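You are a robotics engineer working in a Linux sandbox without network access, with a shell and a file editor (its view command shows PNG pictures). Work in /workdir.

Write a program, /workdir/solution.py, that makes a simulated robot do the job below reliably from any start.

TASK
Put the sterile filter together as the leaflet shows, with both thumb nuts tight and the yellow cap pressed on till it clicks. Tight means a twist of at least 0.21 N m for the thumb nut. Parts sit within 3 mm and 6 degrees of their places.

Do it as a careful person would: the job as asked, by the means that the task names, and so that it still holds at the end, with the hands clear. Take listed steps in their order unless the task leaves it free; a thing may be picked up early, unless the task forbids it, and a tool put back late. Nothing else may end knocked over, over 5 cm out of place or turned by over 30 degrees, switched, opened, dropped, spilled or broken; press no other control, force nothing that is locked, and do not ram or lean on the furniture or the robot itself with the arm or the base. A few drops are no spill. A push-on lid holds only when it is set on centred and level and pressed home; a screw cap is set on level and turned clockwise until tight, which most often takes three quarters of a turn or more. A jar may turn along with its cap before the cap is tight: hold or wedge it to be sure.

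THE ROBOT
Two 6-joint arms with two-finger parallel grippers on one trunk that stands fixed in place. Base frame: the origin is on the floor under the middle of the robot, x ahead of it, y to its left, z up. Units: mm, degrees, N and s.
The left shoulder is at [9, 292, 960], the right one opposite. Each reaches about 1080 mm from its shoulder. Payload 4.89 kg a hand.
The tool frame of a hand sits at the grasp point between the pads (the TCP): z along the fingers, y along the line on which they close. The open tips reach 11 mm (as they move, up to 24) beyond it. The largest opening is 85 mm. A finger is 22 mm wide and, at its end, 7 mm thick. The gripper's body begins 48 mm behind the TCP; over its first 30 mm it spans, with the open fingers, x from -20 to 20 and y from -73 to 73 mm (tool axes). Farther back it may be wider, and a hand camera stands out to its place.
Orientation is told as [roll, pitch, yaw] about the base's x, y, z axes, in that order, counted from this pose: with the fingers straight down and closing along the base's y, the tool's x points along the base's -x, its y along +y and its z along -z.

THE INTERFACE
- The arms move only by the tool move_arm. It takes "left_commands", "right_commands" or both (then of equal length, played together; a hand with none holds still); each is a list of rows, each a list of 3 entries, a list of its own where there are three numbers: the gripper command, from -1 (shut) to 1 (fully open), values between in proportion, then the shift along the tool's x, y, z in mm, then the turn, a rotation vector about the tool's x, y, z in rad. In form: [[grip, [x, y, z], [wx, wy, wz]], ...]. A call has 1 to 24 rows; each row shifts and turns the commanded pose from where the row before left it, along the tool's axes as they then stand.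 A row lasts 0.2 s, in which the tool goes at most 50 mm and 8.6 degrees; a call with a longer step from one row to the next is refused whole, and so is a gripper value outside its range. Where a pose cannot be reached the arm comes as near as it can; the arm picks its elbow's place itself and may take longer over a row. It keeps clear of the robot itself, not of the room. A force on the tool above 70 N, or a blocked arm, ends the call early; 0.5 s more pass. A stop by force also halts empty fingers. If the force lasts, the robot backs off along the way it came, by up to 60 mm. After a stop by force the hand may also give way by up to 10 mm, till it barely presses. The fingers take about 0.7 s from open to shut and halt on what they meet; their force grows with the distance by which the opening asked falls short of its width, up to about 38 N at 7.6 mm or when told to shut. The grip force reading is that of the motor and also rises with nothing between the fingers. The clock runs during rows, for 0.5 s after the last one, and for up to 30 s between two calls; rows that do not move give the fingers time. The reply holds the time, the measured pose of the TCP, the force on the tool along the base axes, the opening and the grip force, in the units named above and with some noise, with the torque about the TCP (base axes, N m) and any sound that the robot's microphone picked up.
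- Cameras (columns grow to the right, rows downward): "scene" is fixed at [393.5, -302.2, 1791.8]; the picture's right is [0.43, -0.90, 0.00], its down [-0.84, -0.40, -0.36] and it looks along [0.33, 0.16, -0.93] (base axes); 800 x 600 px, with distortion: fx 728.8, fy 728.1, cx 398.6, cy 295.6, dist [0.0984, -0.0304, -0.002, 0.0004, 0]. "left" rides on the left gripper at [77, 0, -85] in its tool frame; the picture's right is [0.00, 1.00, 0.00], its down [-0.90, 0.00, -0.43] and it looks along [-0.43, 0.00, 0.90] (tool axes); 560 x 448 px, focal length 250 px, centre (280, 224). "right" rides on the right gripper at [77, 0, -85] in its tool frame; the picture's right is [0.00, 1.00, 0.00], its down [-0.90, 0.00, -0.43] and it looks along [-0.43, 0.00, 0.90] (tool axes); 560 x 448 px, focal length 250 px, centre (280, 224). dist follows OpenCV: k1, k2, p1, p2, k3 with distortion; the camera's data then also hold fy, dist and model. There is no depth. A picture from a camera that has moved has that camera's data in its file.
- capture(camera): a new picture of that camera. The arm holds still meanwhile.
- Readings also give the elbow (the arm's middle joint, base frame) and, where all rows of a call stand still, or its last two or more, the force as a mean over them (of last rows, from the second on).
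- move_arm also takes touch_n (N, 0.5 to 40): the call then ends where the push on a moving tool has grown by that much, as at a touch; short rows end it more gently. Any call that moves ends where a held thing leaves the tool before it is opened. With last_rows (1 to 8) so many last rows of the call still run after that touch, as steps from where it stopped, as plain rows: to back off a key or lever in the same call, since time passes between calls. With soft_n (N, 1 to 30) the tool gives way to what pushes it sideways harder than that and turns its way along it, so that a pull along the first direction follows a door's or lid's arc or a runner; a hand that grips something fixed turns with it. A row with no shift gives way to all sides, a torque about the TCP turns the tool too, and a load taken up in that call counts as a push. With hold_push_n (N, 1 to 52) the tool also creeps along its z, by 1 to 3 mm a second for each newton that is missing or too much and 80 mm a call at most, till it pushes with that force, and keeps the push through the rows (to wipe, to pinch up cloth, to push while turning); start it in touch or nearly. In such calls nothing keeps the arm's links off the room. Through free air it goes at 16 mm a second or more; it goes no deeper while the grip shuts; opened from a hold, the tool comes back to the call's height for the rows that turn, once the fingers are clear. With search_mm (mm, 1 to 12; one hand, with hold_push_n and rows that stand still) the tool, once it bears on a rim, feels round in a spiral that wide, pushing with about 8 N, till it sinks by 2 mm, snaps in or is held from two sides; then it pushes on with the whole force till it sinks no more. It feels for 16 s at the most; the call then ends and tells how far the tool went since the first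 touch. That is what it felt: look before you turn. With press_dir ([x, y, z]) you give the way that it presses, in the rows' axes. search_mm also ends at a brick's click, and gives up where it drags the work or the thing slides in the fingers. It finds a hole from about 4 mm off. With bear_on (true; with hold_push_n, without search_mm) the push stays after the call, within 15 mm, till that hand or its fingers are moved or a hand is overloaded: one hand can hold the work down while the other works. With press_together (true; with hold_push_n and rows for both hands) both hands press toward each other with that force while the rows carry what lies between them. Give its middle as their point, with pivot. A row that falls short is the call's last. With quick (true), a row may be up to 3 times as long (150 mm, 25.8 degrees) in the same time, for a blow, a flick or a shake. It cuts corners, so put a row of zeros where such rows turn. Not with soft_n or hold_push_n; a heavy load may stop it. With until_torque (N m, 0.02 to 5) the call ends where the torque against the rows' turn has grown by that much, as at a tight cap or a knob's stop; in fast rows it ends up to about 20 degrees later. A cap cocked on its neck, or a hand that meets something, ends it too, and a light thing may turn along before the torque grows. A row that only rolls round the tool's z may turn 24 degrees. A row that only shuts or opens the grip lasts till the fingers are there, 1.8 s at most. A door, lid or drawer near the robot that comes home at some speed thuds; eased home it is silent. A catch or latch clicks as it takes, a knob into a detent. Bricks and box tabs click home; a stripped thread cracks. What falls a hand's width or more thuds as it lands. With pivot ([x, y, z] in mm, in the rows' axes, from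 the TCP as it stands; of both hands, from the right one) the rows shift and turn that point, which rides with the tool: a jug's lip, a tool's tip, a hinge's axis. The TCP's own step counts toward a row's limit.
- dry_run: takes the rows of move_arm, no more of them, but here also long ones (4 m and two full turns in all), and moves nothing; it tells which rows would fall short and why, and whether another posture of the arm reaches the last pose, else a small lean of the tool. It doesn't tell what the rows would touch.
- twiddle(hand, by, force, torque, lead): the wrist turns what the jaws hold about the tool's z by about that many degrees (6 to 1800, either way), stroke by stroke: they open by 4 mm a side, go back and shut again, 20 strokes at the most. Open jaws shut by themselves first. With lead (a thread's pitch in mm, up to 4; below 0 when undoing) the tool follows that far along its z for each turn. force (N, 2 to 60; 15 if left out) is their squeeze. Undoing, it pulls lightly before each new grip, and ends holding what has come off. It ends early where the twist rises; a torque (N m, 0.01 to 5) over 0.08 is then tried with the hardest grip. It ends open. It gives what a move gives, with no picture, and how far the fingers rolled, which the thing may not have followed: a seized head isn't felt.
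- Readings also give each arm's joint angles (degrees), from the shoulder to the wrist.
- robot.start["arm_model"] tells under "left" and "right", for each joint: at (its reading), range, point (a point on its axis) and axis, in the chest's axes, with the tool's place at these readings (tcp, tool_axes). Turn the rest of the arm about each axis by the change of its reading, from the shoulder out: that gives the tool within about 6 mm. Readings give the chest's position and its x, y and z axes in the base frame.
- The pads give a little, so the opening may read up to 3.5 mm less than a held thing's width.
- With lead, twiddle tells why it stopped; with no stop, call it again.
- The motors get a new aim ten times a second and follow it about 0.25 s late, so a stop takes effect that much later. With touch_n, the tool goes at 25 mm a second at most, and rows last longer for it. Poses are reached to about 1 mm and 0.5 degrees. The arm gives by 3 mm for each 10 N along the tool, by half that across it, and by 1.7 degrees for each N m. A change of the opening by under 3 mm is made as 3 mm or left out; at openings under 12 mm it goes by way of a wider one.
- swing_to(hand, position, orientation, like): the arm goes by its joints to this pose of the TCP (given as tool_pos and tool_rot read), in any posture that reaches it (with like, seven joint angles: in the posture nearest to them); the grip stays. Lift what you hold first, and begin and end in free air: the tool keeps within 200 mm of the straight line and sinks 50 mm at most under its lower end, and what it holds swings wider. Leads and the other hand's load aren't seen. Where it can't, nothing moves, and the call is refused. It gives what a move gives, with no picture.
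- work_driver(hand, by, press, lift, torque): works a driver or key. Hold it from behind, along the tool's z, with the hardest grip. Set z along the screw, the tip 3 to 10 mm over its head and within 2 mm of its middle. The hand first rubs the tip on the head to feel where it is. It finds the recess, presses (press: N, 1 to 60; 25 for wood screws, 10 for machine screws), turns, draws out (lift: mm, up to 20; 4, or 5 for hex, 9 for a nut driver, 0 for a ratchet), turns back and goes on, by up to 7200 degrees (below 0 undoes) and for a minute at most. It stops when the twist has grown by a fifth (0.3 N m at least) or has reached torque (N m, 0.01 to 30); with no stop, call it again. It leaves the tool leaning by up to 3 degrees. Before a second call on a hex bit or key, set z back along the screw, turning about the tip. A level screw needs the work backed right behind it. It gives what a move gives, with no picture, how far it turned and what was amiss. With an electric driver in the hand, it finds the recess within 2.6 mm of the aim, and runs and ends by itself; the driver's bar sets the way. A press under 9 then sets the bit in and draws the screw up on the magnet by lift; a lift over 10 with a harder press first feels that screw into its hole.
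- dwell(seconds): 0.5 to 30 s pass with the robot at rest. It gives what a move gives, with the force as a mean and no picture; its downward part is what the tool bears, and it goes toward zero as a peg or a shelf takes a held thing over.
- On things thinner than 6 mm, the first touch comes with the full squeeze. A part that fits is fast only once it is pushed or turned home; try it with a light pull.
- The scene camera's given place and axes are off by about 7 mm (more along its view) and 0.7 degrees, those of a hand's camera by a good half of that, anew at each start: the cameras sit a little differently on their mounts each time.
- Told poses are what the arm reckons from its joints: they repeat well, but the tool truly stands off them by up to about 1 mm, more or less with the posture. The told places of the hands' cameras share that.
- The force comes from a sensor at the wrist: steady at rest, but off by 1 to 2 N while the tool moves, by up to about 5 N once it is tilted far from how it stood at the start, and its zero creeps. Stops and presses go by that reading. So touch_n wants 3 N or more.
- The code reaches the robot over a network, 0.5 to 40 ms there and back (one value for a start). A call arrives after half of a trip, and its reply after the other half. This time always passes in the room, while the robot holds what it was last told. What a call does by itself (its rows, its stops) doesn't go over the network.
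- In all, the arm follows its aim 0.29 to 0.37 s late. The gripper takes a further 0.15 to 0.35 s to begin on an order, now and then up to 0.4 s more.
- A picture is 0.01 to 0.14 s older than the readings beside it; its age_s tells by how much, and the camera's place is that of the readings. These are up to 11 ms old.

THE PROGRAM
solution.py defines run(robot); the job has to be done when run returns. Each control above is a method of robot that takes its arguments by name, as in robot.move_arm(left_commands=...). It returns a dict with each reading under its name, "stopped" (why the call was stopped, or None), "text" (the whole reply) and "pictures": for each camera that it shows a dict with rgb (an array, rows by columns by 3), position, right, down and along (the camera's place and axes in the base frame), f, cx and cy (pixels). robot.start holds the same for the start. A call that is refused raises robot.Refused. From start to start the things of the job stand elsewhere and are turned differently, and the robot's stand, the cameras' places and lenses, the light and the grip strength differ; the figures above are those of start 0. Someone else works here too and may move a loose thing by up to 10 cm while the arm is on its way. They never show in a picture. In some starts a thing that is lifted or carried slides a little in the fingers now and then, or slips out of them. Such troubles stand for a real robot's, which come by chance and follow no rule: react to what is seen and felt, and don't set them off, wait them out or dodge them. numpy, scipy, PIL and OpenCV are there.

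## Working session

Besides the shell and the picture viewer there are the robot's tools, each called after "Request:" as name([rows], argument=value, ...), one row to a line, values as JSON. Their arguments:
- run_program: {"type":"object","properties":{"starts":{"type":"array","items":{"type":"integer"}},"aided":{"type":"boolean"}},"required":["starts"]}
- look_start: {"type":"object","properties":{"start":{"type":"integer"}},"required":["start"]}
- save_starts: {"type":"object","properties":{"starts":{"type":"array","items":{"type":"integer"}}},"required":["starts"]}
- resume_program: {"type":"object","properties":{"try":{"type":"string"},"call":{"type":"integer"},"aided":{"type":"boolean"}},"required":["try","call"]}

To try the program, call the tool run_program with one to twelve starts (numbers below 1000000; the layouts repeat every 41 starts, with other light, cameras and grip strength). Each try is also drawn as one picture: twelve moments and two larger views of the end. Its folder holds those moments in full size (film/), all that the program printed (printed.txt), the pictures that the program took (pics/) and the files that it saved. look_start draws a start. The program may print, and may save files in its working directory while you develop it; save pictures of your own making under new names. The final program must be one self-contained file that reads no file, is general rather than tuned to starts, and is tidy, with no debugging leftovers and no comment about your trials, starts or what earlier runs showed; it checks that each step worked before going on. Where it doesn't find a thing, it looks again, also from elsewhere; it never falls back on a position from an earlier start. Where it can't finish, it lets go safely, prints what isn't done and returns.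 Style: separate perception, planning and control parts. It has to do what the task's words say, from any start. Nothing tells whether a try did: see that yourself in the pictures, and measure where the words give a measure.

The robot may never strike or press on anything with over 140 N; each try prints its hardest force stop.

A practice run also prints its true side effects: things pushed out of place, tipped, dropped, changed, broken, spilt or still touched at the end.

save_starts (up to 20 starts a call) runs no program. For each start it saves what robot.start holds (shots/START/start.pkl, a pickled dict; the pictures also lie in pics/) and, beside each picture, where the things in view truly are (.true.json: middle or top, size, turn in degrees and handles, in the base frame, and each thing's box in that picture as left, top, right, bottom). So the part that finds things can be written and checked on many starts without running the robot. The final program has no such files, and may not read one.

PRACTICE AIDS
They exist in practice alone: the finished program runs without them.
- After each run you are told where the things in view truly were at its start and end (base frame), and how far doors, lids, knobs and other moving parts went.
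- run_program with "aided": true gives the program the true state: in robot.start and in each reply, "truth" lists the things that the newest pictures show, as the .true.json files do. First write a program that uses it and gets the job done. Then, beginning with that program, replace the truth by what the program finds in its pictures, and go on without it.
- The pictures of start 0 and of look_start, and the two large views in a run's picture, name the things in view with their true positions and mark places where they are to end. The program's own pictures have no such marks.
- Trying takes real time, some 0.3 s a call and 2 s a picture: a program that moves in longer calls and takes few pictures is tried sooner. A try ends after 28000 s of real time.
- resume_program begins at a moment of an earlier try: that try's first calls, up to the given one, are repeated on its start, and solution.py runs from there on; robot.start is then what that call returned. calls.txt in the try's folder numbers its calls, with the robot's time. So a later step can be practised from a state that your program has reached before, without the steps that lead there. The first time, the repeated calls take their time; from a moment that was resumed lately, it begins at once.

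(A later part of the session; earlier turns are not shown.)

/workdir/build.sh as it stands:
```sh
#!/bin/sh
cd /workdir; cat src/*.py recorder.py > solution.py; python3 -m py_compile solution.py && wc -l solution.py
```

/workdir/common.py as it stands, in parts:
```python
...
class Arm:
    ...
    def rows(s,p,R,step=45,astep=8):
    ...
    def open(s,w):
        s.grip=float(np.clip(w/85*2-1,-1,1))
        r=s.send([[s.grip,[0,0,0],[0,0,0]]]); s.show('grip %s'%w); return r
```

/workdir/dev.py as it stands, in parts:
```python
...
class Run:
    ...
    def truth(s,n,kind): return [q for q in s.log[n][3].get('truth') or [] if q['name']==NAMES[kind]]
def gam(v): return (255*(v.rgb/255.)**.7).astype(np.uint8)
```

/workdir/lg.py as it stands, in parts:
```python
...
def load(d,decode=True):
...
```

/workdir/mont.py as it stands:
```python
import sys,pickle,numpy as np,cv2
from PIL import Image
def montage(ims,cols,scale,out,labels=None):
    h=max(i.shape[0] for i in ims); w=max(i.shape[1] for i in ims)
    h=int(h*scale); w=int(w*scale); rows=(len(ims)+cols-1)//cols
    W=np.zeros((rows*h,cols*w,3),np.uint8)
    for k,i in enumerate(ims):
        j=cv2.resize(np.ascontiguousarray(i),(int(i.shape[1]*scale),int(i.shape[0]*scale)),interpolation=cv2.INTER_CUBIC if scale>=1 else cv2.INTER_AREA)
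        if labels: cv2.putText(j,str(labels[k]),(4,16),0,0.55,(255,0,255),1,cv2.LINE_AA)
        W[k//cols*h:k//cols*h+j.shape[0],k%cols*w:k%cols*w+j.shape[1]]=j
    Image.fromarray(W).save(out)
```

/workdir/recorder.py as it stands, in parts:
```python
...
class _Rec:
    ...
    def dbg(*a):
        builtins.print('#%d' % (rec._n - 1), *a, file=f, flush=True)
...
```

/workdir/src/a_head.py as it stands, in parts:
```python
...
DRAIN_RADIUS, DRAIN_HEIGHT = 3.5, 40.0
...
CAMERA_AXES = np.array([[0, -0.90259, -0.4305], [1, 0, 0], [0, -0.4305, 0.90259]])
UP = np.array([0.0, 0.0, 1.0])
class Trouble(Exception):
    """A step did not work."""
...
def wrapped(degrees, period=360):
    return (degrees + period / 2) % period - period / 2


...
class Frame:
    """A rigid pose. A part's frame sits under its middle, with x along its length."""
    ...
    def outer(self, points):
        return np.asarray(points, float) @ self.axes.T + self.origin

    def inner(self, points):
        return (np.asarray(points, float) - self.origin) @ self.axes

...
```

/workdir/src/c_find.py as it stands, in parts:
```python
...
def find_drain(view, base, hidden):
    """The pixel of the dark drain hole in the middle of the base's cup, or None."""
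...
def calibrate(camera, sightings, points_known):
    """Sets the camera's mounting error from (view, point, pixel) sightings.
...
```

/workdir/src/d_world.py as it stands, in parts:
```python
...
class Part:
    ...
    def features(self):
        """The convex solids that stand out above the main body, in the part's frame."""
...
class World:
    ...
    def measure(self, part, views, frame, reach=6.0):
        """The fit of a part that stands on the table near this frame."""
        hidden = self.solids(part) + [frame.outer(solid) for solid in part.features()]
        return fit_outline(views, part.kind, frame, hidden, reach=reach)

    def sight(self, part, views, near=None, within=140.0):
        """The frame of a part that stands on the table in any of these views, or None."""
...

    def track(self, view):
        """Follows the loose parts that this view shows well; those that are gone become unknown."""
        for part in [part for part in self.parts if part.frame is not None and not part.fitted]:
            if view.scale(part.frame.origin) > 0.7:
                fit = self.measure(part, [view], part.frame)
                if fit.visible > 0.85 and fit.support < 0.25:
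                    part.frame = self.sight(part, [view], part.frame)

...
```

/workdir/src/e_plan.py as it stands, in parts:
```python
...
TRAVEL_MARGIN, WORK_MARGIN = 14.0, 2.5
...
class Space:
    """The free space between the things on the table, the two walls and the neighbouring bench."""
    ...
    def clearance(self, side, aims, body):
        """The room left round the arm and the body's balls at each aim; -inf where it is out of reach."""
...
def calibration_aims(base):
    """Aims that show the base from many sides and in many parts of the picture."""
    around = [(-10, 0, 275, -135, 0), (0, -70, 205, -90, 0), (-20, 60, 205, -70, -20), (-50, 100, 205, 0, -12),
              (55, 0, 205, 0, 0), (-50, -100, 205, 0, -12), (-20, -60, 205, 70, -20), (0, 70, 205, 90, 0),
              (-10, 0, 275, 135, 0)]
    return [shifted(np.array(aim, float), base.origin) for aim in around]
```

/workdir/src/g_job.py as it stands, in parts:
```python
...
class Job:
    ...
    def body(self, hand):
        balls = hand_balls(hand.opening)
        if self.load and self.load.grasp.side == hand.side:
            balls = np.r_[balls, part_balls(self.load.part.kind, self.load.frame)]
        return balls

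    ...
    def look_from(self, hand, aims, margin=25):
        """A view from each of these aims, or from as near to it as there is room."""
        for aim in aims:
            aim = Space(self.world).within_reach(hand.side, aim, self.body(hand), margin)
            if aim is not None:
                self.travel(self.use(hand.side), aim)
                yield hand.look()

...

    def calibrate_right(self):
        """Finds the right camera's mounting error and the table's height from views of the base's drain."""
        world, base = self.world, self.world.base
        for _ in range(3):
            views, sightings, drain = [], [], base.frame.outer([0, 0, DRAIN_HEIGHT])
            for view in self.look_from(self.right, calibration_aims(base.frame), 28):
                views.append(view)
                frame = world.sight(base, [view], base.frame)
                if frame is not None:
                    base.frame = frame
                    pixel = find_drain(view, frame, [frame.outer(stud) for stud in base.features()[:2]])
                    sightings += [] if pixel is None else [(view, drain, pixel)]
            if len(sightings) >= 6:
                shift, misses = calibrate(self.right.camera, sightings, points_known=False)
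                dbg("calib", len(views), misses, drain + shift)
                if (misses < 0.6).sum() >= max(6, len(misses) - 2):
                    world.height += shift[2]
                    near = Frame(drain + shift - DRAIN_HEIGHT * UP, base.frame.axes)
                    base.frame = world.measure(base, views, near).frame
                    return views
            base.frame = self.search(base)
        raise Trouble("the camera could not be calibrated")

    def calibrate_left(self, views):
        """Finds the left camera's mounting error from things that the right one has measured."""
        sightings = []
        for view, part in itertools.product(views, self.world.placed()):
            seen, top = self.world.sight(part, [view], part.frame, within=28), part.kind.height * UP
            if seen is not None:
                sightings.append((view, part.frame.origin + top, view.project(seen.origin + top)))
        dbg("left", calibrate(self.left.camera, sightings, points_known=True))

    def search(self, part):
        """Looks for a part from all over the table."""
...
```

View /workdir/start0/pics/000_scene.png

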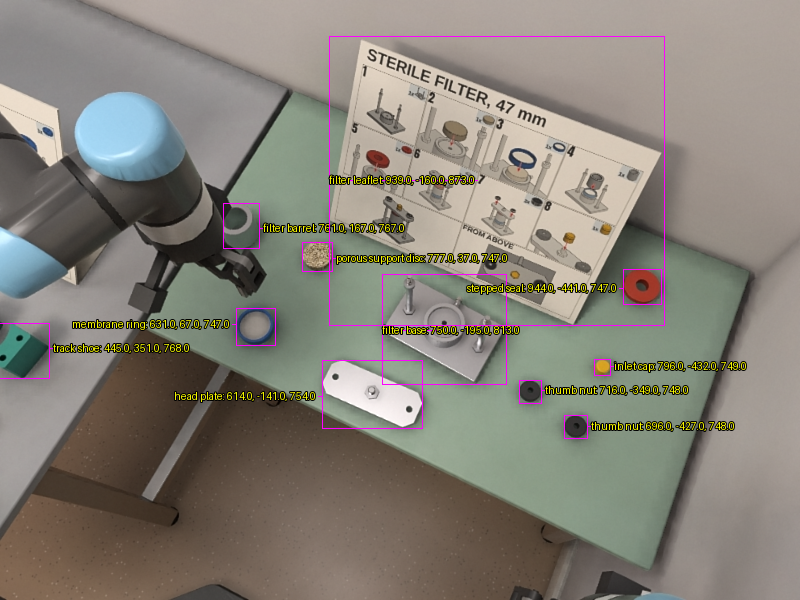

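```bash
cd /workdir && python3 - <<'E'
import re
p='src/e_plan.py'; s=open(p).read()
s+='''

def close_up_aims(space, base, body, now):
    """Up to two aims low over the base's cup that show it from opposite sides, the nearer one first."""
    yaws = wrapped(base.yaw, 180) + np.add.outer([-180, 0, 180], [-30, -15, 0, 15, 30]).ravel()
    aims = np.array([np.r_[base.origin + 110 * UP, yaw, 0] for yaw in yaws])
    aims = aims[space.clearance("right", aims, body) > TRAVEL_MARGIN]
    return min(itertools.permutations(aims, 2), default=(),
               key=lambda pair: abs(abs(pair[0][3] - pair[1][3]) - 180) + 0.1 * abs(pair[0][3] - now[3]))
'''
open(p,'w').write(s)
p='src/g_job.py'; s=open(p).read()
a=s.index('    def calibrate_right'); b=s.index('    def calibrate_left')
s=s[:a]+'''    def calibrate_right(self):
        """Finds the right camera's mounting error and the table's height from views of the base's drain."""
        world, hand = self.world, self.right
        for _ in range(3):
            views = list(self.look_from(hand, calibration_aims(world.base.frame), 28))
            if world.calibrate_on_base(views):
                aims = close_up_aims(Space(world), world.base.frame, self.body(hand), hand.aim)
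                views += self.look_from(hand, aims, TRAVEL_MARGIN)
                if world.calibrate_on_base(views):
                    return views
            world.base.frame = self.search(world.base)
        raise Trouble("the camera could not be calibrated")

'''+s[b:]
open(p,'w').write(s)
p='src/d_world.py'; s=open(p).read()
a=s.index('    def track(')
s=s[:a]+'''    def calibrate_on_base(self, views):
        """Calibrates the views' camera and measures the table's height. False if the views disagree."""
        base, sightings = self.base, []
        drain = base.frame.outer([0, 0, DRAIN_HEIGHT])
        for view in views:
            frame = base.frame if view.camera.calibrated else self.sight(base, [view], base.frame)
            pixel = frame and find_drain(view, frame, [frame.outer(stud) for stud in base.features()[:2]])
            if pixel is not None:
                sightings.append((view, drain, pixel))
        if len(sightings) < 6:
            return False
        shift, misses = calibrate(views[0].camera, sightings, points_known=False)
        dbg("calib", len(views), misses, drain + shift, views[0].camera.error)
        if (misses < 0.6).sum() < max(6, len(misses) - 2):
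            return False
        self.height += shift[2]
        base.frame = self.measure(base, views, Frame(base.frame.origin + shift, base.frame.axes)).frame
        return True

'''+s[a:]
open(p,'w').write(s)
E
./build.sh
```

```text
1370 solution.py
```

Request:
run_program(starts=[43,60,0,13], aided=true)

```text
start 43: the program ran to its end; ended at 387 s after 197 calls; force stops 0; side effects: fh head is still touched; picture: runs/013_start43/film.png
truly, at the start (base frame, mm): filter base middle [872.0, -210.0, 813.0], turned -90.0 degrees; porous support disc middle [757.0, -225.0, 747.0], turned -133.0 degrees; membrane ring middle [754.0, -106.0, 747.0], turned -41.0 degrees; filter barrel middle [803.0, 85.0, 767.0], turned 101.0 degrees; stepped seal middle [876.0, -422.0, 747.0], turned -30.0 degrees; head plate middle [759.0, -474.0, 754.0], turned 60.0 degrees; thumb nut middle [877.0, -339.0, 748.0], turned 179.0 degrees; thumb nut middle [706.0, -351.0, 748.0], turned 73.0 degrees; inlet cap middle [775.0, -334.0, 749.0], turned 20.0 degrees; track shoe middle [545.0, 301.0, 768.0], turned -95.0 degrees; retaining cap middle [440.0, 295.0, 747.0], turned 90.0 degrees
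truly, at the end (base frame, mm): filter base middle [872.0, -210.0, 813.0], turned -90.0 degrees; porous support disc middle [870.0, -210.0, 787.0], turned 177.0 degrees; membrane ring middle [871.0, -210.0, 795.0], turned 14.0 degrees; filter barrel middle [870.0, -209.0, 824.0], turned -168.0 degrees; stepped seal middle [870.0, -209.0, 855.0], turned -91.0 degrees; head plate middle [853.0, -331.0, 977.0], turned -90.0 degrees; thumb nut middle [877.0, -339.0, 748.0], turned 179.0 degrees; thumb nut middle [706.0, -351.0, 748.0], turned 73.0 degrees; inlet cap middle [775.0, -334.0, 749.0], turned 20.0 degrees; filter leaflet middle [1039.0, -231.0, 873.0], turned -90.0 degrees; pump leaflet middle [769.0, 510.0, 873.0], turned -90.0 degrees
#197 Not done: the base could not be measured

start 60: the program ran to its end; ended at 368 s after 211 calls; force stops 0; side effects: fh nut0 on the floor; picture: runs/013_start60/film.png
truly, at the start (base frame, mm): filter base middle [766.0, -181.0, 813.0], turned -82.0 degrees; porous support disc middle [727.0, -321.0, 747.0], turned 5.0 degrees; membrane ring middle [679.0, 1.0, 747.0], turned 60.0 degrees; filter barrel middle [774.0, 7.0, 767.0], turned -32.0 degrees; stepped seal middle [763.0, -435.0, 747.0], turned -115.0 degrees; head plate middle [627.0, -260.0, 754.0], turned 76.0 degrees; thumb nut middle [667.0, -449.0, 748.0], turned 138.0 degrees; thumb nut middle [660.0, -579.0, 748.0], turned -2.0 degrees; inlet cap middle [657.0, -380.0, 749.0], turned 55.0 degrees; track shoe middle [445.0, 301.0, 768.0], turned -95.0 degrees
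truly, at the end (base frame, mm): filter base middle [766.0, -181.0, 813.0], turned -82.0 degrees; membrane ring middle [764.0, -181.0, 795.0], turned 125.0 degrees; filter barrel middle [764.0, -181.0, 824.0], turned 27.0 degrees; stepped seal middle [764.0, -181.0, 855.0], turned 178.0 degrees; head plate middle [764.0, -181.0, 877.0], turned 98.0 degrees; thumb nut middle [660.0, -579.0, 748.0], turned -2.0 degrees; inlet cap middle [657.0, -380.0, 749.0], turned 55.0 degrees; filter leaflet middle [944.0, -217.0, 873.0], turned -90.0 degrees
#211 Not done: the thumb nut is not to be found

start 0: the program ran to its end; ended at 369 s after 204 calls; force stops 0; side effects: fh nut0 is still touched; picture: runs/013_start0/film.png
truly, at the start (base frame, mm): filter base middle [750.0, -195.0, 813.0], turned -95.0 degrees; porous support disc middle [777.0, 37.0, 747.0], turned -62.0 degrees; membrane ring middle [631.0, 67.0, 747.0], turned -129.0 degrees; filter barrel middle [761.0, 167.0, 767.0], turned 11.0 degrees; stepped seal middle [944.0, -441.0, 747.0], turned -161.0 degrees; head plate middle [614.0, -141.0, 754.0], turned -89.0 degrees; thumb nut middle [696.0, -427.0, 748.0], turned 40.0 degrees; thumb nut middle [716.0, -349.0, 748.0], turned 166.0 degrees; inlet cap middle [796.0, -432.0, 749.0], turned 143.0 degrees; track shoe middle [445.0, 351.0, 768.0], turned -95.0 degrees; filter leaflet middle [939.0, -160.0, 873.0], turned -90.0 degrees
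truly, at the end (base frame, mm): filter base middle [750.0, -195.0, 813.0], turned -95.0 degrees; porous support disc middle [749.0, -195.0, 787.0], turned -2.0 degrees; membrane ring middle [749.0, -195.0, 795.0], turned -9.0 degrees; filter barrel middle [748.0, -195.0, 824.0], turned 86.0 degrees; stepped seal middle [749.0, -195.0, 855.0], turned 98.0 degrees; head plate middle [749.0, -195.0, 877.0], turned -95.0 degrees; thumb nut middle [701.0, -335.0, 1026.0], turned 40.0 degrees; thumb nut middle [716.0, -349.0, 748.0], turned 166.0 degrees; inlet cap middle [796.0, -432.0, 749.0], turned 143.0 degrees; track shoe middle [445.0, 351.0, 768.0], turned -95.0 degrees; track shoe middle [444.0, 429.0, 768.0], turned -86.0 degrees; retaining cap middle [340.0, 345.0, 747.0], turned 90.0 degrees; filter leaflet middle [939.0, -160.0, 873.0], turned -90.0 degrees; pump leaflet middle [668.0, 560.0, 873.0], turned -90.0 degrees
#204 Not done: the base could not be measured

start 13: the program ran to its end; ended at 391 s after 213 calls; force stops 0; side effects: none; picture: runs/013_start13/film.png
truly, at the start (base frame, mm): filter base middle [778.0, -207.0, 813.0], turned -93.0 degrees; porous support disc middle [703.0, 77.0, 747.0], turned 37.0 degrees; membrane ring middle [906.0, 87.0, 747.0], turned 133.0 degrees; filter barrel middle [721.0, -20.0, 767.0], turned 26.0 degrees; stepped seal middle [678.0, -477.0, 747.0], turned 44.0 degrees; head plate middle [670.0, -217.0, 754.0], turned -92.0 degrees; thumb nut middle [725.0, -346.0, 748.0], turned -51.0 degrees; thumb nut middle [773.0, -461.0, 748.0], turned 100.0 degrees; inlet cap middle [807.0, -383.0, 749.0], turned 126.0 degrees; track shoe middle [495.0, 301.0, 768.0], turned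 -95.0 degrees; retaining cap middle [390.0, 295.0, 747.0], turned 90.0 degrees; track shoe middle [494.0, 379.0, 768.0], turned -86.0 degrees; star nut middle [410.0, 365.0, 748.0], turned 90.0 degrees
truly, at the end (base frame, mm): filter base middle [778.0, -207.0, 813.0], turned -93.0 degrees; membrane ring middle [777.0, -206.0, 795.0], turned 153.0 degrees; filter barrel middle [777.0, -207.0, 824.0], turned 98.0 degrees; stepped seal middle [777.0, -206.0, 855.0], turned -36.0 degrees; head plate middle [788.0, -207.0, 892.0], turned -93.0 degrees; thumb nut middle [725.0, -346.0, 748.0], turned -51.0 degrees; thumb nut middle [773.0, -461.0, 748.0], turned 100.0 degrees; inlet cap middle [807.0, -383.0, 749.0], turned 126.0 degrees; filter leaflet middle [956.0, -244.0, 873.0], turned -87.0 degrees
#213 Not done: the head plate is not to be found
```

```bash
cd /workdir && for s in 43 60; do echo == $s; cut -c1-230 runs/013_start$s/dbg.txt; done
```

```text
== 43
#31 calib 9 [0.14 0.19 0.13 0.15 0.2  0.17 0.13 0.2 ] [ 870.1  -209.41  778.95] [-0.73  3.03 -4.13 -0.24  0.06 -0.18]
#37 calib 11 [0.09 0.24 0.14 0.09 0.13 0.25 0.14 0.26 0.02 0.08] [ 870.13 -209.39  779.24] [-0.69  4.11 -4.52 -0.06  0.06 -0.19]
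#37 left (array([-0.,  0., -0.]), array([2.04, 0.57, 0.81, 0.66, 0.19, 0.47, 0.62, 0.33, 0.11, 0.35, 0.77]))
#37 table [ 652. -632.] [1140.  176.] 739.2397655802108 [1044.   -232.    739.24] 0.0 [-0.69  4.11 -4.52 -0.06  0.06 -0.19] [-0.97  3.38 -2.15  0.02  0.29 -0.04]
#37 [('base', [870.2, -209.3]), ('support disc', [756.5, -224.8]), ('membrane ring', [753.6, -105.5]), ('barrel', [802.5, 84.4]), ('seal', [876.2, -421.6]), ('head plate', [759.3, -473.8]), ('thumb nut', [706.2, -351.1]), ('thumb 
#41 take support disc right [ 756.51 -224.82  765.13    0.      0.  ] 64 [ 756.51 -224.82] [ 756.53 -224.29]
#43 gripped 46.0 42.3 [ 0.41 -0.04 26.06]
#44 load support disc [0.43 0.28 0.48] [-57.3  -0.    0. ] 1.00 0.73
#46 load support disc [0.47 0.27 0.5 ] [-57.3   0.    0. ] 1.00 0.73
#49 filter [ 870.05 -209.39] 90.06 1.00 0.74 [0.18 0.12 0.14]
#49 load support disc [0.7  0.21 0.2 ] [-57.3   0.    0. ] 0.77 0.73
#52 load support disc [0.8  0.26 0.12] [-57.3  -0.   -0. ] 1.00 0.73
#53 seat support disc [ 870.32 -209.71  805.3   -50.      0.  ] [ 0.14 -0.29  0.8 ] True [0.2 0.3 1.1]
#56 verify support disc [-0.02 -0.07  0.  ] 1.00 1.00
#60 take membrane ring right [ 753.63 -105.46  761.71    0.      0.  ] 74 [ 753.63 -105.46] [ 753.31 -104.87]
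#62 gripped 54.7 41.8 [ 0.17  0.47 23.26]
#63 load membrane ring [ 0.78  0.32 -0.19] [-57.3  -0.   -0. ] 1.00 0.73
#65 load membrane ring [ 0.77  0.28 -0.11] [-57.3   0.   -0. ] 1.00 0.73
#68 filter [ 870.1 -209.2] 90.04 1.00 0.73 [0.19 0.12 0.14]
#68 load membrane ring [ 0.73  0.21 -0.14] [-57.3   0.    0. ] 1.00 0.73
#71 load membrane ring [ 0.88  0.27 -0.26] [-57.3   0.   -0. ] 1.00 0.73
#77 seat membrane ring [ 870.2  -209.06  810.5    55.      0.  ] [ 0.28 -0.57  0.5 ] True [ 0.3 -0.3  1.5]
#80 verify membrane ring [ 0.22 -0.25  0.  ] 1.00 1.00
#84 take barrel right [802.49  84.44 786.71   0.     0.  ] 74 [802.49  84.44] [802.54  85.04]
#87 gripped 54.7 42.3 [ 0.48 -0.26 47.86]
#88 load barrel [-1.35  0.31  1.05] [-57.3  -0.    0. ] 0.93 0.79
#90 load barrel [-1.02  0.25  0.69] [-57.3  -0.   -0. ] 0.97 0.79
#92 filter [ 869.96 -209.  ] 89.94 1.00 0.31 [0.19 0.34 0.3 ]
#92 load barrel [-1.06  0.37  0.57] [-57.3  -0.    0. ] 0.70 0.79
#95 load barrel [-1.29  0.26  0.88] [-57.3  -0.    0. ] 0.37 0.79
#101 seat barrel [ 869.96 -208.52  844.1    90.      0.  ] [ 0.17  0.62 -0.  ] True [-0.2  0.3 -0.5]
#104 verify barrel [-0.21  0.94  0.  ] 0.08 1.00
#108 take seal right [ 876.21 -421.6   764.14    0.      0.  ] 72 [ 876.21 -421.6 ] [ 876.49 -420.9 ]
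#114 gripped 51.5 39.7 [ 0.26  0.49 24.96]
#115 load seal [ 1.1   0.27 -1.29] [-57.3  -0.   -0. ] 0.94 0.71
#117 load seal [ 1.06  0.28 -1.19] [-57.3  -0.   -0. ] 0.94 0.71
#119 filter [ 870.24 -209.22] 90.24 1.00 0.50 [0.23 0.15 0.18]
#119 load seal [ 1.1   0.17 -1.14] [-57.3  -0.    0. ] 0.97 0.71
#122 load seal [ 1.45  0.19 -1.63] [-57.3   0.    0. ] 0.94 0.69
#125 seat seal [ 870.37 -209.45  873.2   -60.      0.  ] [-0.03  0.27 -0.3 ] True [0.  0.1 1.7]
#128 verify seal [-0.36  1.14  0.  ] 1.00 1.00
#132 take head plate right [ 760.02 -472.57  761.75   59.7     6.  ] 74 [ 759.31 -473.79] [ 759.55 -473.31]
#134 gripped 55.9 33.5 [-0.64  0.37 22.63]
#143 take head plate right [ 776.63 -446.77  760.21    0.29    0.  ] 74 [ 776.63 -446.77] [ 776.34 -446.54]
#145 gripped 55.9 34.2 [ 0.46  0.1  21.76]
#146 load head plate [-0.41  0.17  1.07] [-57.3   -0.2   -0.31] 1.00 0.67
#148 load head plate [-0.38  0.24  1.25] [-57.3   -0.14  -0.33] 1.00 0.66
#151 filter [ 870.21 -209.21] 90.13 1.00 0.20 [1.41 0.26 0.43]
#163 filter [ 869.67 -209.08] 89.90 1.00 0.28 [1.41 0.35 0.42]
#175 filter [ 869.86 -210.35] 89.89 1.00 0.28 [1.41 0.35 0.42]
#187 filter [ 869.82 -210.14] 89.76 0.97 0.28 [1.41 0.36 0.42]
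#197 Not done: the base could not be measured
== 60
#31 calib 9 [0.09 0.07 0.06 0.05 0.06 0.04 0.09 0.06] [ 764.08 -181.3   780.12] [-0.94 -1.41  1.46  0.03  0.17 -0.21]
#37 calib 11 [0.11 0.05 0.06 0.04 0.06 0.06 0.07 0.09 0.05 0.06] [ 764.09 -181.32  780.11] [-0.84 -1.45  1.48  0.02  0.15 -0.22]
#37 left (array([ 0., -0., -0.]), array([0.86, 0.22, 0.31, 0.19, 0.63, 0.59, 0.22, 0.18, 0.28]))
#37 table [ 556. -636.] [1044.  180.] 740.1114356420602 [ 948.   -216.    740.11] 0.0 [-0.84 -1.45  1.48  0.02  0.15 -0.22] [ 2.12 -0.24 -4.78 -0.06  0.31 -0.03]
#37 [('base', [764.1, -181.3]), ('support disc', [726.9, -321.1]), ('membrane ring', [678.2, 0.6]), ('barrel', [773.6, 7.2]), ('seal', [763.5, -435.4]), ('head plate', [626.8, -260.7]), ('thumb nut', [666.9, -449.3]), ('thumb nut'
#41 take support disc right [ 726.91 -321.07  766.     35.      0.  ] 64 [ 726.91 -321.07] [ 726.58 -321.22]
#45 gripped 45.5 40.1 [-0.24 -0.21 25.69]
#46 load support disc [0.38 0.15 0.19] [-57.3  -0.    0. ] 0.97 0.75
#48 load support disc [0.38 0.16 0.21] [-57.3   0.   -0. ] 1.00 0.75
#51 filter [ 764.39 -181.15] 97.73 1.00 0.75 [0.17 0.12 0.14]
#51 load support disc [ 0.82 -0.2  -0.2 ] [-57.3  -0.    0. ] 0.86 0.73
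#54 load support disc [ 1.04  0.06 -0.48] [-57.3   0.   -0. ] 1.00 0.75
#57 seat support disc [ 764.22 -180.98  805.8   -45.      0.  ] [ 0.27 -0.38  0.3 ] True [0.8 0.3 0.3]
#60 verify support disc [ 0.37 -0.31  0.  ] 1.00 1.00
#64 take membrane ring right [678.17   0.58 762.58   0.     0.  ] 74 [678.17   0.58] [678.69   0.41]
#69 gripped 56.0 40.4 [-0.37 -0.33 22.49]
#70 load membrane ring [ 0.99  0.11 -1.22] [-57.3  -0.   -0. ] 1.00 0.75
#72 load membrane ring [ 1.05  0.12 -1.17] [-57.3   0.    0. ] 1.00 0.75
#74 filter [ 764.07 -181.05] 97.69 1.00 0.48 [0.23 0.16 0.2 ]
#74 load membrane ring [ 0.75  0.17 -0.93] [-57.3  -0.   -0. ] 0.89 0.75
#77 load membrane ring [ 1.34  0.1  -1.38] [-57.3  -0.   -0. ] 1.00 0.75
#83 seat membrane ring [ 763.91 -181.38  810.6    65.      0.  ] [-0.36 -0.24  0.2 ] True [ 0.8 -1.4  1.1]
#86 verify membrane ring [-0.2   0.41  0.  ] 1.00 1.00
#89 take barrel right [773.6    7.18 787.58   0.     0.  ] 74 [773.6    7.18] [774.13   6.41]
#95 gripped 56.0 35.5 [-0.33  0.15 47.59]
#96 load barrel [-0.22  0.34  0.49] [-57.3   0.   -0. ] 0.68 0.79
#98 load barrel [0.06 0.2  0.16] [-57.3   0.    0. ] 0.92 0.79
#100 filter [ 764.16 -181.36] 97.79 1.00 0.52 [0.24 0.14 0.17]
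#100 load barrel [ 0.08 -0.04  0.15] [-57.3   0.    0. ] 0.32 0.79
#103 load barrel [ 0.27 -0.   -0.13] [-57.3  -0.   -0. ] 0.32 0.79
#106 seat barrel [ 763.99 -181.64  844.7    60.      0.  ] [ 0.13  0.1  -0.  ] True [ 1.  -0.2 -1.7]
#109 verify barrel [-0.21 -0.54  0.  ] 0.16 1.00
#113 take seal right [ 763.5  -435.35  765.01    0.      0.  ] 72 [ 763.5  -435.35] [ 764.01 -434.73]
#115 gripped 51.5 27.3 [-0.43  0.2  25.49]
#116 load seal [ 1.63  0.23 -1.  ] [-57.3  -0.   -0. ] 1.00 0.69
#118 load seal [ 1.43  0.15 -0.61] [-57.3  -0.   -0. ] 1.00 0.73
#120 filter [ 763.94 -181.28] 97.92 1.00 0.45 [0.23 0.19 0.23]
#120 load seal [ 1.78  0.24 -0.89] [-57.3   0.   -0. ] 1.00 0.71
#123 load seal [ 2.26  0.3  -1.36] [-57.3  -0.   -0. ] 1.00 0.69
#124 seat seal [ 763.83 -180.87  874.6   -75.      0.  ] [-0.07 -0.26 -0.6 ] True [ 1.1 -0.5  0.9]
#127 verify seal [-0.55  0.89  0.  ] 0.98 1.00
#130 take head plate right [ 626.83 -260.74  761.08   76.56    0.  ] 74 [ 626.83 -260.74] [ 626.7  -260.42]
#133 gripped 56.0 34.0 [ 0.26  0.02 20.69]
#134 load head plate [-0.31  0.08  0.26] [-57.3   -0.12  -0.49] 1.00 0.78
#136 load head plate [-0.32  0.09  0.68] [-57.29  -0.15  -0.77] 1.00 0.79
#137 DROPPED stopped in row 6 (right hand): the held thing left the tool; the commanded pose is now the measured one
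#144 take head plate right [ 643.5  -234.78  761.08  -83.51    0.  ] 74 [ 643.5  -234.78] [ 668.2  -158.72]
#147 take head plate right [ 668.2  -158.72  781.91   10.      0.  ] 27 [ 668.2  -158.72] [ 668.16 -158.72]
#149 gripped 10.0 41.5 [ 0.29  0.45 41.89]
#158 take head plate right [ 641.   -210.68  761.08  -77.99    0.  ] 74 [ 641.   -210.68] [ 640.64 -211.33]
#161 gripped 56.0 32.8 [ 0.21  0.29 21.59]
#162 load head plate [ 0.11  0.14 -0.74] [-57.3    0.05  -0.67] 1.00 0.79
#164 load head plate [ 0.03  0.08 -0.57] [-57.3   -0.02  -0.68] 1.00 0.78
#167 filter [ 763.92 -181.36] 97.81 1.00 0.44 [0.22 0.14 0.16]
#167 load head plate [ 0.1   0.06 -0.7 ] [-57.3   -0.02  -0.59] 0.55 0.78
#170 load head plate [ 0.12  0.21 -0.67] [-57.3    0.11  -0.64] 0.69 0.79
#172 seat head plate [ 763.95 -181.57  884.7   -82.19    0.  ] [ 0.18  0.16 -1.4 ] True [ 0.3 -0.6 -1.1]
#175 verify head plate [0.27 0.9  0.  ] 0.80 1.00
#179 take thumb nut right [ 666.9  -449.31  767.53    0.      0.  ] 48 [ 666.9  -449.31] [ 666.6  -449.06]
#182 gripped 29.2 39.7 [ 0.1  -0.01 27.49]
#183 load thumb nut [ 6.89 -0.36 -7.4 ] [-57.3  -0.    0. ] 0.92 0.54
#185 load thumb nut [ 0.22  0.11 -0.67] [-57.3  -0.   -0. ] 1.00 0.58
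#187 filter [ 764.07 -180.16] 98.00 1.00 0.17 [0.25 0.77 0.86]
#191 filter [ 763.32 -180.6 ] 98.65 1.00 0.18 [0.29 0.82 0.9 ]
#192 DROPPED stopped in row 10 (right hand): the held thing left the tool; the commanded pose is now the measured one
#211 Not done: the thumb nut is not to be found
```

```bash
cd /workdir && for s in 0 13; do echo == $s; head -5 runs/013_start$s/dbg.txt | cut -c1-230;  tail -22 runs/013_start$s/dbg.txt | cut -c1-230; done
```

```text
== 0
#31 calib 9 [0.14 0.13 0.2  0.17 0.07 0.18 0.12 0.02] [ 748.72 -195.57  779.81] [-0.64 -3.   -1.41 -0.01 -0.01 -0.07]
#37 calib 11 [0.19 0.07 0.3  0.27 0.06 0.16 0.02 0.07 0.2  0.28] [ 748.82 -195.59  779.42] [-0.87 -3.2  -0.93 -0.01  0.03 -0.04]
#37 left (array([ 0.,  0., -0.]), array([1.46, 0.3 , 0.14, 0.33, 0.45, 0.34, 0.35, 0.44, 0.15, 0.42]))
#37 table [ 560. -580.] [1040.  248.] 739.4240758526826 [ 944.   -160.    739.42] 0.0 [-0.87 -3.2  -0.93 -0.01  0.03 -0.04] [-1.05  0.58 -3.73  0.47  0.29 -0.3 ]
#37 [('base', [748.7, -195.5]), ('support disc', [776.4, 36.4]), ('membrane ring', [631.4, 66.2]), ('barrel', [760.9, 167.6]), ('seal', [945.2, -441.5]), ('head plate', [614.0, -141.8]), ('thumb nut', [696.3, -426.8]), ('thumb nut
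#147 take head plate right [ 614.04 -141.79  760.39  -88.56    0.  ] 74 [ 614.04 -141.79] [ 614.36 -141.53]
#149 gripped 55.9 32.4 [ 0.31  0.14 21.68]
#150 load head plate [-0.3   0.22  0.92] [-57.3    0.21  -0.44] 1.00 0.78
#152 load head plate [-0.31  0.17  1.17] [-57.3    0.13  -0.54] 1.00 0.78
#154 filter [ 748.53 -195.86] 85.36 1.00 0.54 [0.17 0.13 0.14]
#154 load head plate [0.03 0.05 1.77] [-57.3    0.04   0.65] 0.32 0.77
#157 load head plate [-0.18  0.21  1.05] [-57.3    0.17  -0.6 ] 0.86 0.78
#163 seat head plate [ 748.5  -196.18  884.1   -94.64    0.  ] [-0.17 -0.33  3.9 ] True [ 0.4 -0.3 -1.3]
#166 filter [ 748.56 -195.68] 85.22 1.00 0.35 [0.28 0.29 0.34]
#166 load head plate [-0.05  0.17  1.45] [-57.3    0.12  -0.03] 0.64 0.78
#169 load head plate [-0.15  0.2   1.06] [-57.3    0.15  -0.61] 0.88 0.78
#176 seat head plate [ 748.53 -195.99  884.1   -94.78    0.  ] [ 0.03 -0.04 -0.2 ] True [ 0.3  0.2 -1.6]
#179 verify head plate [0.38 0.71 0.  ] 0.81 1.00
#183 take thumb nut right [ 696.34 -426.78  766.84    0.      0.  ] 48 [ 696.34 -426.78] [ 696.21 -427.23]
#185 gripped 29.6 37.1 [ 0.39  0.33 26.98]
#186 load thumb nut [ 1.38  0.1  -1.53] [-57.3  -0.   -0. ] 0.96 0.58
#188 load thumb nut [ 0.56  0.15 -0.67] [-57.3  -0.    0. ] 1.00 0.60
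#190 filter [ 748.69 -194.67] 85.29 1.00 0.16 [0.33 0.85 0.95]
#194 filter [ 748.59 -194.71] 85.75 1.00 0.16 [0.33 0.85 0.95]
#198 filter [ 748.44 -194.83] 85.67 1.00 0.16 [0.33 0.85 0.95]
#202 filter [ 748.53 -194.64] 85.68 1.00 0.15 [0.33 0.85 0.95]
#204 Not done: the base could not be measured
== 13
#31 calib 9 [0.11 0.16 0.06 0.06 0.24 0.04 0.12 0.11] [ 776.59 -206.63  779.42] [ 1.87  0.82 -9.45 -0.16 -0.33  0.12]
#37 calib 11 [0.1  0.1  0.11 0.06 0.3  0.03 0.09 0.17 0.1  0.12] [ 776.65 -206.62  779.24] [ 1.75  0.77 -9.24 -0.15 -0.31  0.13]
#37 left (array([-0., -0.,  0.]), array([2.1 , 0.42, 0.46, 0.32, 0.24, 0.62, 0.43, 0.56, 0.52, 0.63]))
#37 table [ 608. -632.] [1092.  176.] 739.2360713951788 [ 959.94 -248.65  739.24] 2.0 [ 1.75  0.77 -9.24 -0.15 -0.31  0.13] [ 1.81 -0.18  2.07  0.54  0.11 -0.23]
#37 [('base', [776.6, -206.6]), ('support disc', [703.1, 76.1]), ('membrane ring', [905.4, 87.0]), ('barrel', [720.5, -19.5]), ('seal', [676.5, -477.4]), ('head plate', [670.0, -217.4]), ('thumb nut', [724.5, -345.6]), ('thumb nut
#152 load seal [ 1.94  0.16 -1.82] [-57.3  -0.    0. ] 1.00 0.67
#154 load seal [ 2.04  0.06 -1.9 ] [-57.3  -0.   -0. ] 1.00 0.67
#156 filter [ 776.78 -206.31] 87.05 1.00 0.47 [0.24 0.17 0.21]
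#156 load seal [ 2.1   0.03 -1.87] [-57.3  -0.    0. ] 1.00 0.67
#159 load seal [ 2.33  0.11 -2.12] [-57.3  -0.   -0. ] 1.00 0.67
#161 seat seal [ 776.8 -206.4  872.4  -80.     0. ] [ 0.16 -0.17 -0.1 ] True [-0.2  0.3  0.9]
#164 verify seal [-0.27  1.06  0.  ] 1.00 1.00
#168 take head plate right [ 669.95 -217.42  760.2    87.9     0.  ] 74 [ 669.95 -217.42] [ 669.66 -216.66]
#171 gripped 56.0 18.2 [ 0.35 -0.3  20.66]
#172 load head plate [-0.69  0.03  0.92] [-57.3   -0.19  -0.4 ] 1.00 0.67
#174 load head plate [-0.52  0.03  1.02] [-57.3   -0.17  -0.52] 1.00 0.67
#177 filter [ 776.28 -206.54] 86.90 1.00 0.51 [0.19 0.14 0.15]
#177 load head plate [-0.2  -0.06  6.39] [-57.3   -0.27  -0.18] 0.36 0.79
#180 load head plate [-0.56  0.02  5.91] [-57.29  -0.11  -0.75] 0.86 0.79
#181 seat head plate [ 776.3  -206.19  882.9    86.9     0.  ] [-0.26 -0.11  4.6 ] True [-0.3 -0.2 -1.9]
#184 filter [ 776.62 -206.37] 86.89 1.00 0.39 [0.18 0.26 0.27]
#184 load head plate [-0.28  0.03  6.28] [-57.3   -0.16  -0.33] 0.66 0.79
#187 load head plate [-0.43  0.03  5.91] [-57.29  -0.11  -0.78] 0.85 0.79
#192 seat head plate [ 776.64 -206.02  882.9    86.89    0.  ] [-0.04 -0.08  4.4 ] True [ 0.2 -0.2 -2.2]
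#193 felt [-0.85 -1.04  4.  ] stopped in row 4 (right hand): it sank and bears again, or is held from two sides; the commanded pose is now the measured one
#194 DROPPED stopped in row 6 (right hand): the held thing left the tool; the commanded pose is now the measured one
#213 Not done: the head plate is not to be found
```

```bash
cd /workdir && cat lg.py && cat > sh.py <<'E'
import sys,lg,glob,numpy as np
d=sorted(glob.glob('/workdir/runs/*'+sys.argv[1]))[-1]; L=lg.load(d,False)
for e in L[int(sys.argv[2]):int(sys.argv[3])+1]:
    n,name,kw,r=e[:4]
    if name=='capture': print(n,'capture',kw['camera']); continue
    s='left' if 'left_commands' in kw else 'right'; rows=kw.get(s+'_commands') or []
    print(n,name[:4],s[0],len(rows),'g%.0f'%((rows[0][0]+1)*42.5) if rows else '',{k:v for k,v in kw.items() if 'commands' not in k} or '','t%.1f'%r['time'],r[s+'_tool_pos'],r[s+'_tool_rot'],r[s+'_force'],'w',r[s+'_width'],r[s+'_grasp_force'],(r['stopped'] or '')[11:75],r.get('heard') or '')
E
python3 sh.py 013_start60 130 140; python3 sh.py 013_start60 180 196; python3 sh.py 013_start13 169 197
```

```text
import pickle,cv2,glob
def load(d,decode=True):
    out=[]
    with open(d+'/log.pkl','rb') as f:
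        while True:
            try: e=pickle.load(f)
            except Exception: break
            if decode:
                for p in e[3]['pictures'].values(): p['rgb']=cv2.imdecode(p['rgb'],1)
            out.append(e)
    return out
def shots(d):
    """(call number, camera, picture, last readings, truth)"""
    last=None
    for n,name,kw,r,t in load(d,False):
        if 'time' in r: last=r
        if name=='capture':
            for c,p in r['pictures'].items():
                p['rgb']=cv2.imdecode(p['rgb'],1); yield n,c,p,last,r.get('truth')
130 capture right
131 move r 12 g74 {'touch_n': 7} t229.9 [627.0, -260.9, 761.7] [0.0, 0.2, 76.1] [0.1, -0.8, 0.2] w 75.2 0.1  
132 move r 4 g74  t231.3 [626.8, -260.1, 760.8] [0.0, 0.2, 76.6] [0.3, -1.2, 0.3] w 75.2 0.0  
133 move r 1 g47  t232.7 [626.7, -260.1, 760.9] [0.0, 0.2, 76.6] [0.1, -0.1, 0.8] w 56.0 34.0  
134 capture right
135 move r 6 g47  t234.6 [627.0, -260.0, 819.1] [0.0, 0.2, 76.6] [0.3, -0.2, -3.0] w 56.0 34.7  
136 capture right
137 move r 13 g47  t236.4 [658.2, -207.6, 872.5] [0.1, 0.1, 109.6] [0.5, -1.0, 0.2] w 47.2 0.0 row 6 (right hand): the held thing left the tool; the commanded  
138 capture right
139 move r 1 g85  t237.8 [658.4, -207.3, 872.3] [0.0, 0.0, 109.6] [1.0, -1.1, 0.0] w 85.2 0.1  
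140 move r 17 g85  t241.9 [695.7, -390.6, 1045.2] [0.0, -7.8, 0.0] [0.6, -0.5, -0.1] w 84.8 0.1  
180 move r 12 g48 {'touch_n': 7} t317.6 [667.7, -449.2, 767.6] [0.3, -0.1, -0.1] [1.3, -1.4, -0.1] w 48.5 0.1  
181 move r 4 g48  t319.0 [666.6, -449.2, 767.6] [0.3, -0.2, -0.1] [1.2, -0.7, -0.4] w 48.5 0.0  
182 move r 1 g21  t321.1 [666.6, -449.1, 767.6] [-0.2, -0.2, 0.4] [1.2, -1.0, 0.2] w 29.2 39.7  
183 capture right
184 move r 6 g21  t322.9 [666.8, -449.4, 826.2] [-0.3, 0.2, 0.4] [0.8, -0.6, -0.2] w 29.2 39.9  
185 capture right
186 move r 15 g21  t326.6 [764.2, -285.4, 977.1] [-0.2, -24.0, -89.9] [2.0, -0.7, 1.4] w 29.2 40.2  
187 capture right
188 move r 15 g21  t331.1 [695.8, -390.5, 1045.2] [-0.2, -7.9, -0.1] [1.6, -0.3, -0.1] w 29.2 40.3  
189 capture right
190 move r 13 g21  t336.3 [786.3, -270.1, 977.8] [0.3, -12.2, -74.8] [0.9, -0.9, 0.6] w 29.2 40.6  
191 capture right
192 move r 13 g21  t339.4 [713.3, -367.6, 1030.8] [0.0, -9.1, -14.7] [1.7, -0.2, 0.4] w 21.5 0.2 row 10 (right hand): the held thing left the tool; the commanded thud
193 capture right
194 move r 1 g85  t340.7 [713.1, -367.9, 1031.1] [-0.1, -9.0, -14.8] [1.4, -0.5, 0.5] w 85.2 0.1  thud, thud
195 move r 5 g85  t342.4 [695.8, -390.9, 1045.2] [0.0, -7.8, 0.0] [0.5, -0.5, 0.6] w 85.2 0.0  
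196 capture right
169 move r 12 g74 {'touch_n': 7} t303.1 [670.3, -216.0, 759.7] [-0.2, 0.1, 87.6] [-0.3, 0.3, -0.2] w 75.3 0.0  
170 move r 4 g74  t304.5 [669.4, -216.3, 759.9] [0.1, 0.0, 88.1] [0.1, -0.1, -0.3] w 75.3 0.0  
171 move r 1 g47  t306.0 [669.3, -216.2, 760.0] [0.1, 0.0, 88.1] [-0.8, 0.0, -0.7] w 56.0 18.2  
172 capture right
173 move r 6 g47  t308.0 [669.2, -216.8, 818.4] [0.1, 0.0, 88.1] [-0.3, -0.1, -2.6] w 56.0 18.7  
174 capture right
175 move r 6 g47  t310.0 [668.8, -216.3, 878.9] [0.1, 0.0, 88.1] [-0.5, -0.2, -3.3] w 56.0 18.6  
176 move r 9 g47  t312.5 [722.7, -152.1, 934.7] [-0.1, 0.0, 134.7] [-0.6, 0.1, -3.0] w 56.0 18.6  
177 capture right
178 move r 9 g47  t315.1 [776.1, -206.2, 930.5] [-0.1, 0.0, 86.9] [-0.8, 0.1, -2.4] w 56.0 18.4  
179 move r 4 g47  t316.6 [776.3, -206.1, 911.6] [-0.1, 0.0, 86.9] [-0.5, 0.3, -1.9] w 56.0 18.6  
180 capture right
181 move r 24 g47 {'touch_n': 5} t322.1 [776.0, -206.3, 887.5] [-0.1, 0.0, 86.9] [-0.3, -0.2, -1.9] w 56.0 18.6 row 24 (right hand): the force on the tool changed by as much as 
182 move r 6 g47  t324.0 [776.4, -206.4, 929.5] [-0.1, 0.0, 86.9] [-0.2, 0.3, -2.9] w 56.0 18.6  
183 move r 6 g47  t326.0 [776.2, -129.6, 934.8] [0.0, 0.1, 90.1] [-0.2, -0.1, -2.1] w 56.0 19.1  
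184 capture right
185 move r 6 g47  t328.0 [776.7, -206.4, 929.9] [0.0, 0.0, 86.9] [-0.5, 0.5, -2.2] w 56.0 18.3  
186 move r 4 g47  t329.5 [777.1, -206.6, 912.3] [0.0, 0.0, 86.9] [-0.2, 0.0, -2.1] w 56.0 19.0  
187 capture right
188 move r 4 g47  t331.1 [776.7, -205.0, 911.7] [0.0, 0.0, 86.9] [-0.2, -0.2, -1.9] w 56.0 19.0  
189 move r 4 g47  t332.5 [776.2, -206.0, 912.1] [0.0, 0.0, 86.9] [0.0, -0.1, -2.0] w 56.0 18.9  
190 move r 4 g47  t334.0 [777.4, -206.6, 912.1] [0.0, 0.0, 86.9] [-0.2, 0.6, -2.2] w 56.0 18.3  
191 move r 4 g47  t335.5 [776.4, -206.1, 911.6] [0.0, 0.0, 86.9] [-0.4, 0.1, -2.3] w 56.0 18.9  
192 move r 24 g47 {'touch_n': 5} t340.9 [776.6, -206.1, 887.3] [0.0, 0.0, 86.9] [0.2, -0.2, -2.2] w 56.0 19.3 row 24 (right hand): the force on the tool changed by as much as 
193 move r 4 g47 {'hold_push_n': 8, 'search_mm': 4} t346.6 [775.6, -207.2, 886.9] [-0.5, -0.4, 87.0] [1.4, 0.4, -1.7] w 56.0 18.9 row 4 (right hand): it sank and bears again, or is held from two 
194 move r 6 g47  t348.1 [776.3, -206.4, 930.4] [0.1, 0.0, 87.0] [-0.3, -0.4, 0.1] w 47.3 0.1 row 6 (right hand): the held thing left the tool; the commanded  
195 capture right
196 move r 1 g85  t349.6 [776.3, -206.3, 930.1] [0.1, 0.0, 87.0] [-0.5, -0.5, 0.2] w 85.1 0.1  
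197 move r 14 g85  t353.1 [747.5, -386.9, 1044.2] [0.1, -7.9, 0.0] [0.2, 0.5, 0.1] w 85.1 0.0  
```

View /workdir/runs/013_start60/film.png

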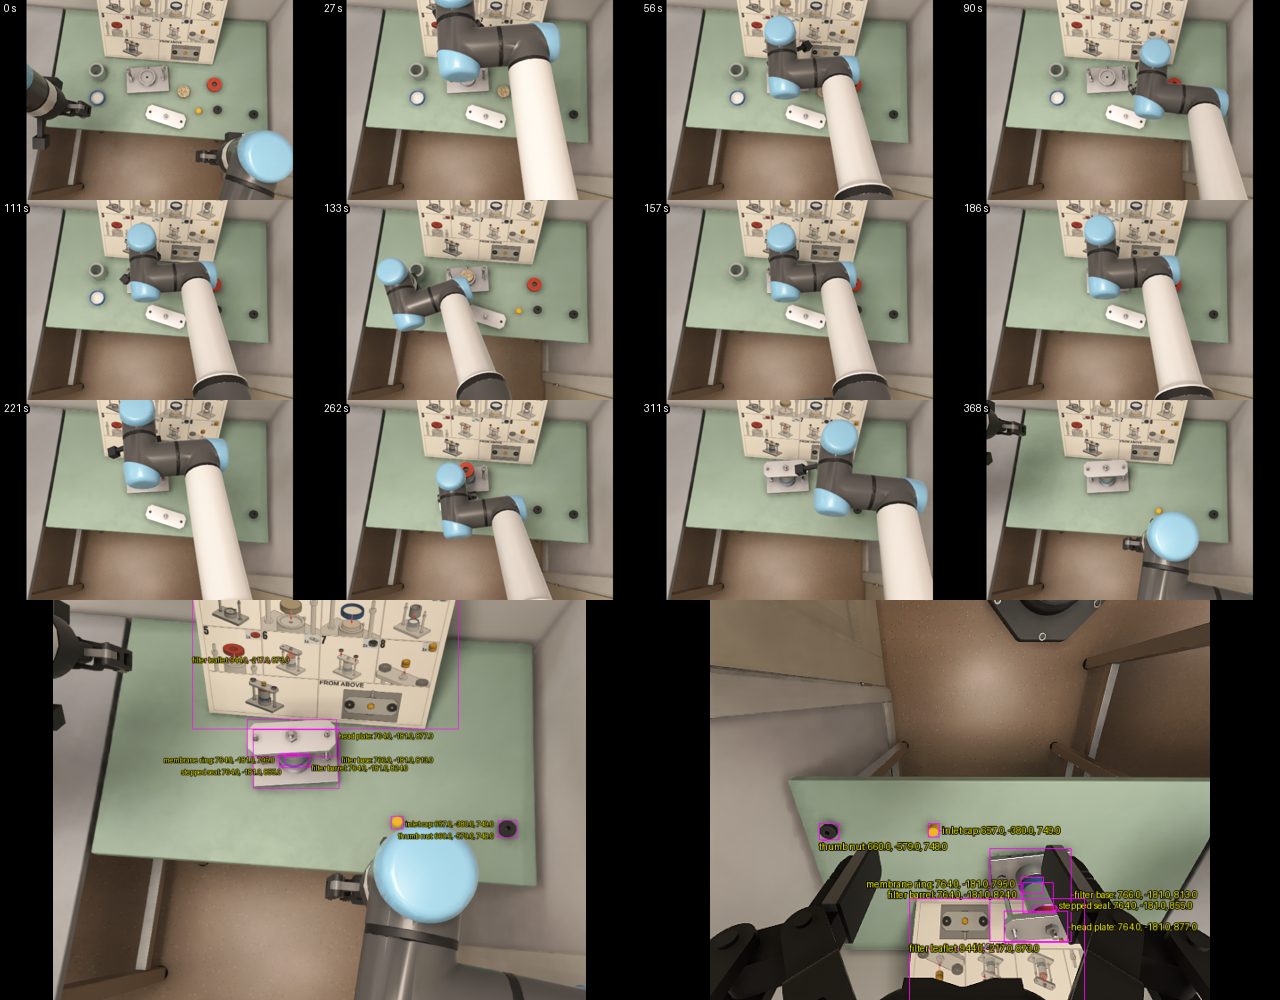

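```bash
cd /workdir && grep -h gripped runs/013_start13/dbg.txt | cut -c1-40 | tr '\n' ';'; echo; cat > inhand.py <<'E'
exec(open('/workdir/dev.py').read())
for d in sys.argv[1:]:
    R=Run(d); last=None
    for n in R.ns:
        w=R.world(n)
        if not w.load: last=None; continue
        p,f=w.load; e=R.st[n]; pic=R.log[n][3]['pictures'][e['side']]
        tool=Frame(e['tcp'],np.array([pic['right'],pic['down'],pic['along']]).T@CAMERA_AXES.T)
        T=R.truth(n,p.kind)
        if not T: continue
        q=min(T,key=lambda q:np.linalg.norm(np.array(q['centre'])-tool.origin)); c=tool.inner(q['centre'])
        if last is not None and np.linalg.norm(c-last)>2: print(d,n,p.kind.name,c-last)
        last=c
print(q)
E
python3 inhand.py 013_start43 013_start60 013_start0 013_start13
```

```text
#44 gripped 45.9 21.6 [ 0.04  0.45 26.06;#68 gripped 55.7 21.3 [ 4.01 -0.14 24.2 ;#80 gripped 54.3 21.5 [-0.37  0.24 23.17;#100 gripped 55.7 19.0 [ 0.28 -0.55 47.6;#116 gripped 55.7 17.2 [-0.24 -0.4  47.1;#138 gripped 52.1 20.2 [ 1.14 -0.24 23.2;#151 gripped 50.7 20.3 [ 0.1   0.15 24.1;#171 gripped 56.0 18.2 [ 0.35 -0.3  20.6;
013_start60 138 head plate [ 20.07  21.91 111.47]
013_start60 193 thumb nut [  41.43 -217.38  259.69]
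013_start13 103 barrel [ 0.74  0.45 58.5 ]
013_start13 177 head plate [-0.07 -0.45  4.3 ]
013_start13 195 head plate [ -0.4  -11.84  28.08]
{'name': 'head plate', 'centre': [788.0, -207.0, 892.0], 'size': [148.0, 56.0, 28.0], 'yaw': -93.0, 'tilt': 50, 'foot_top_z': [862.0, 923.0]}
```

```bash
cd /workdir && cat mont.py && python3 - <<'E'
exec(open('/workdir/dev.py').read())
A=Run('013_start60'); B=Run('013_start13')
ims=[gam(A.view(n)) for n in (138,193,187)]+[gam(B.view(n)) for n in (174,180,195)]
cv2.imwrite('tmp/m.png',np.vstack([np.hstack(ims[:3]),np.hstack(ims[3:])])[...,::-1])
E
```

```text
import sys,pickle,numpy as np,cv2
from PIL import Image
def montage(ims,cols,scale,out,labels=None):
    h=max(i.shape[0] for i in ims); w=max(i.shape[1] for i in ims)
    h=int(h*scale); w=int(w*scale); rows=(len(ims)+cols-1)//cols
    W=np.zeros((rows*h,cols*w,3),np.uint8)
    for k,i in enumerate(ims):
        j=cv2.resize(np.ascontiguousarray(i),(int(i.shape[1]*scale),int(i.shape[0]*scale)),interpolation=cv2.INTER_CUBIC if scale>=1 else cv2.INTER_AREA)
        if labels: cv2.putText(j,str(labels[k]),(4,16),0,0.55,(255,0,255),1,cv2.LINE_AA)
        W[k//cols*h:k//cols*h+j.shape[0],k%cols*w:k%cols*w+j.shape[1]]=j
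    Image.fromarray(W).save(out)
```

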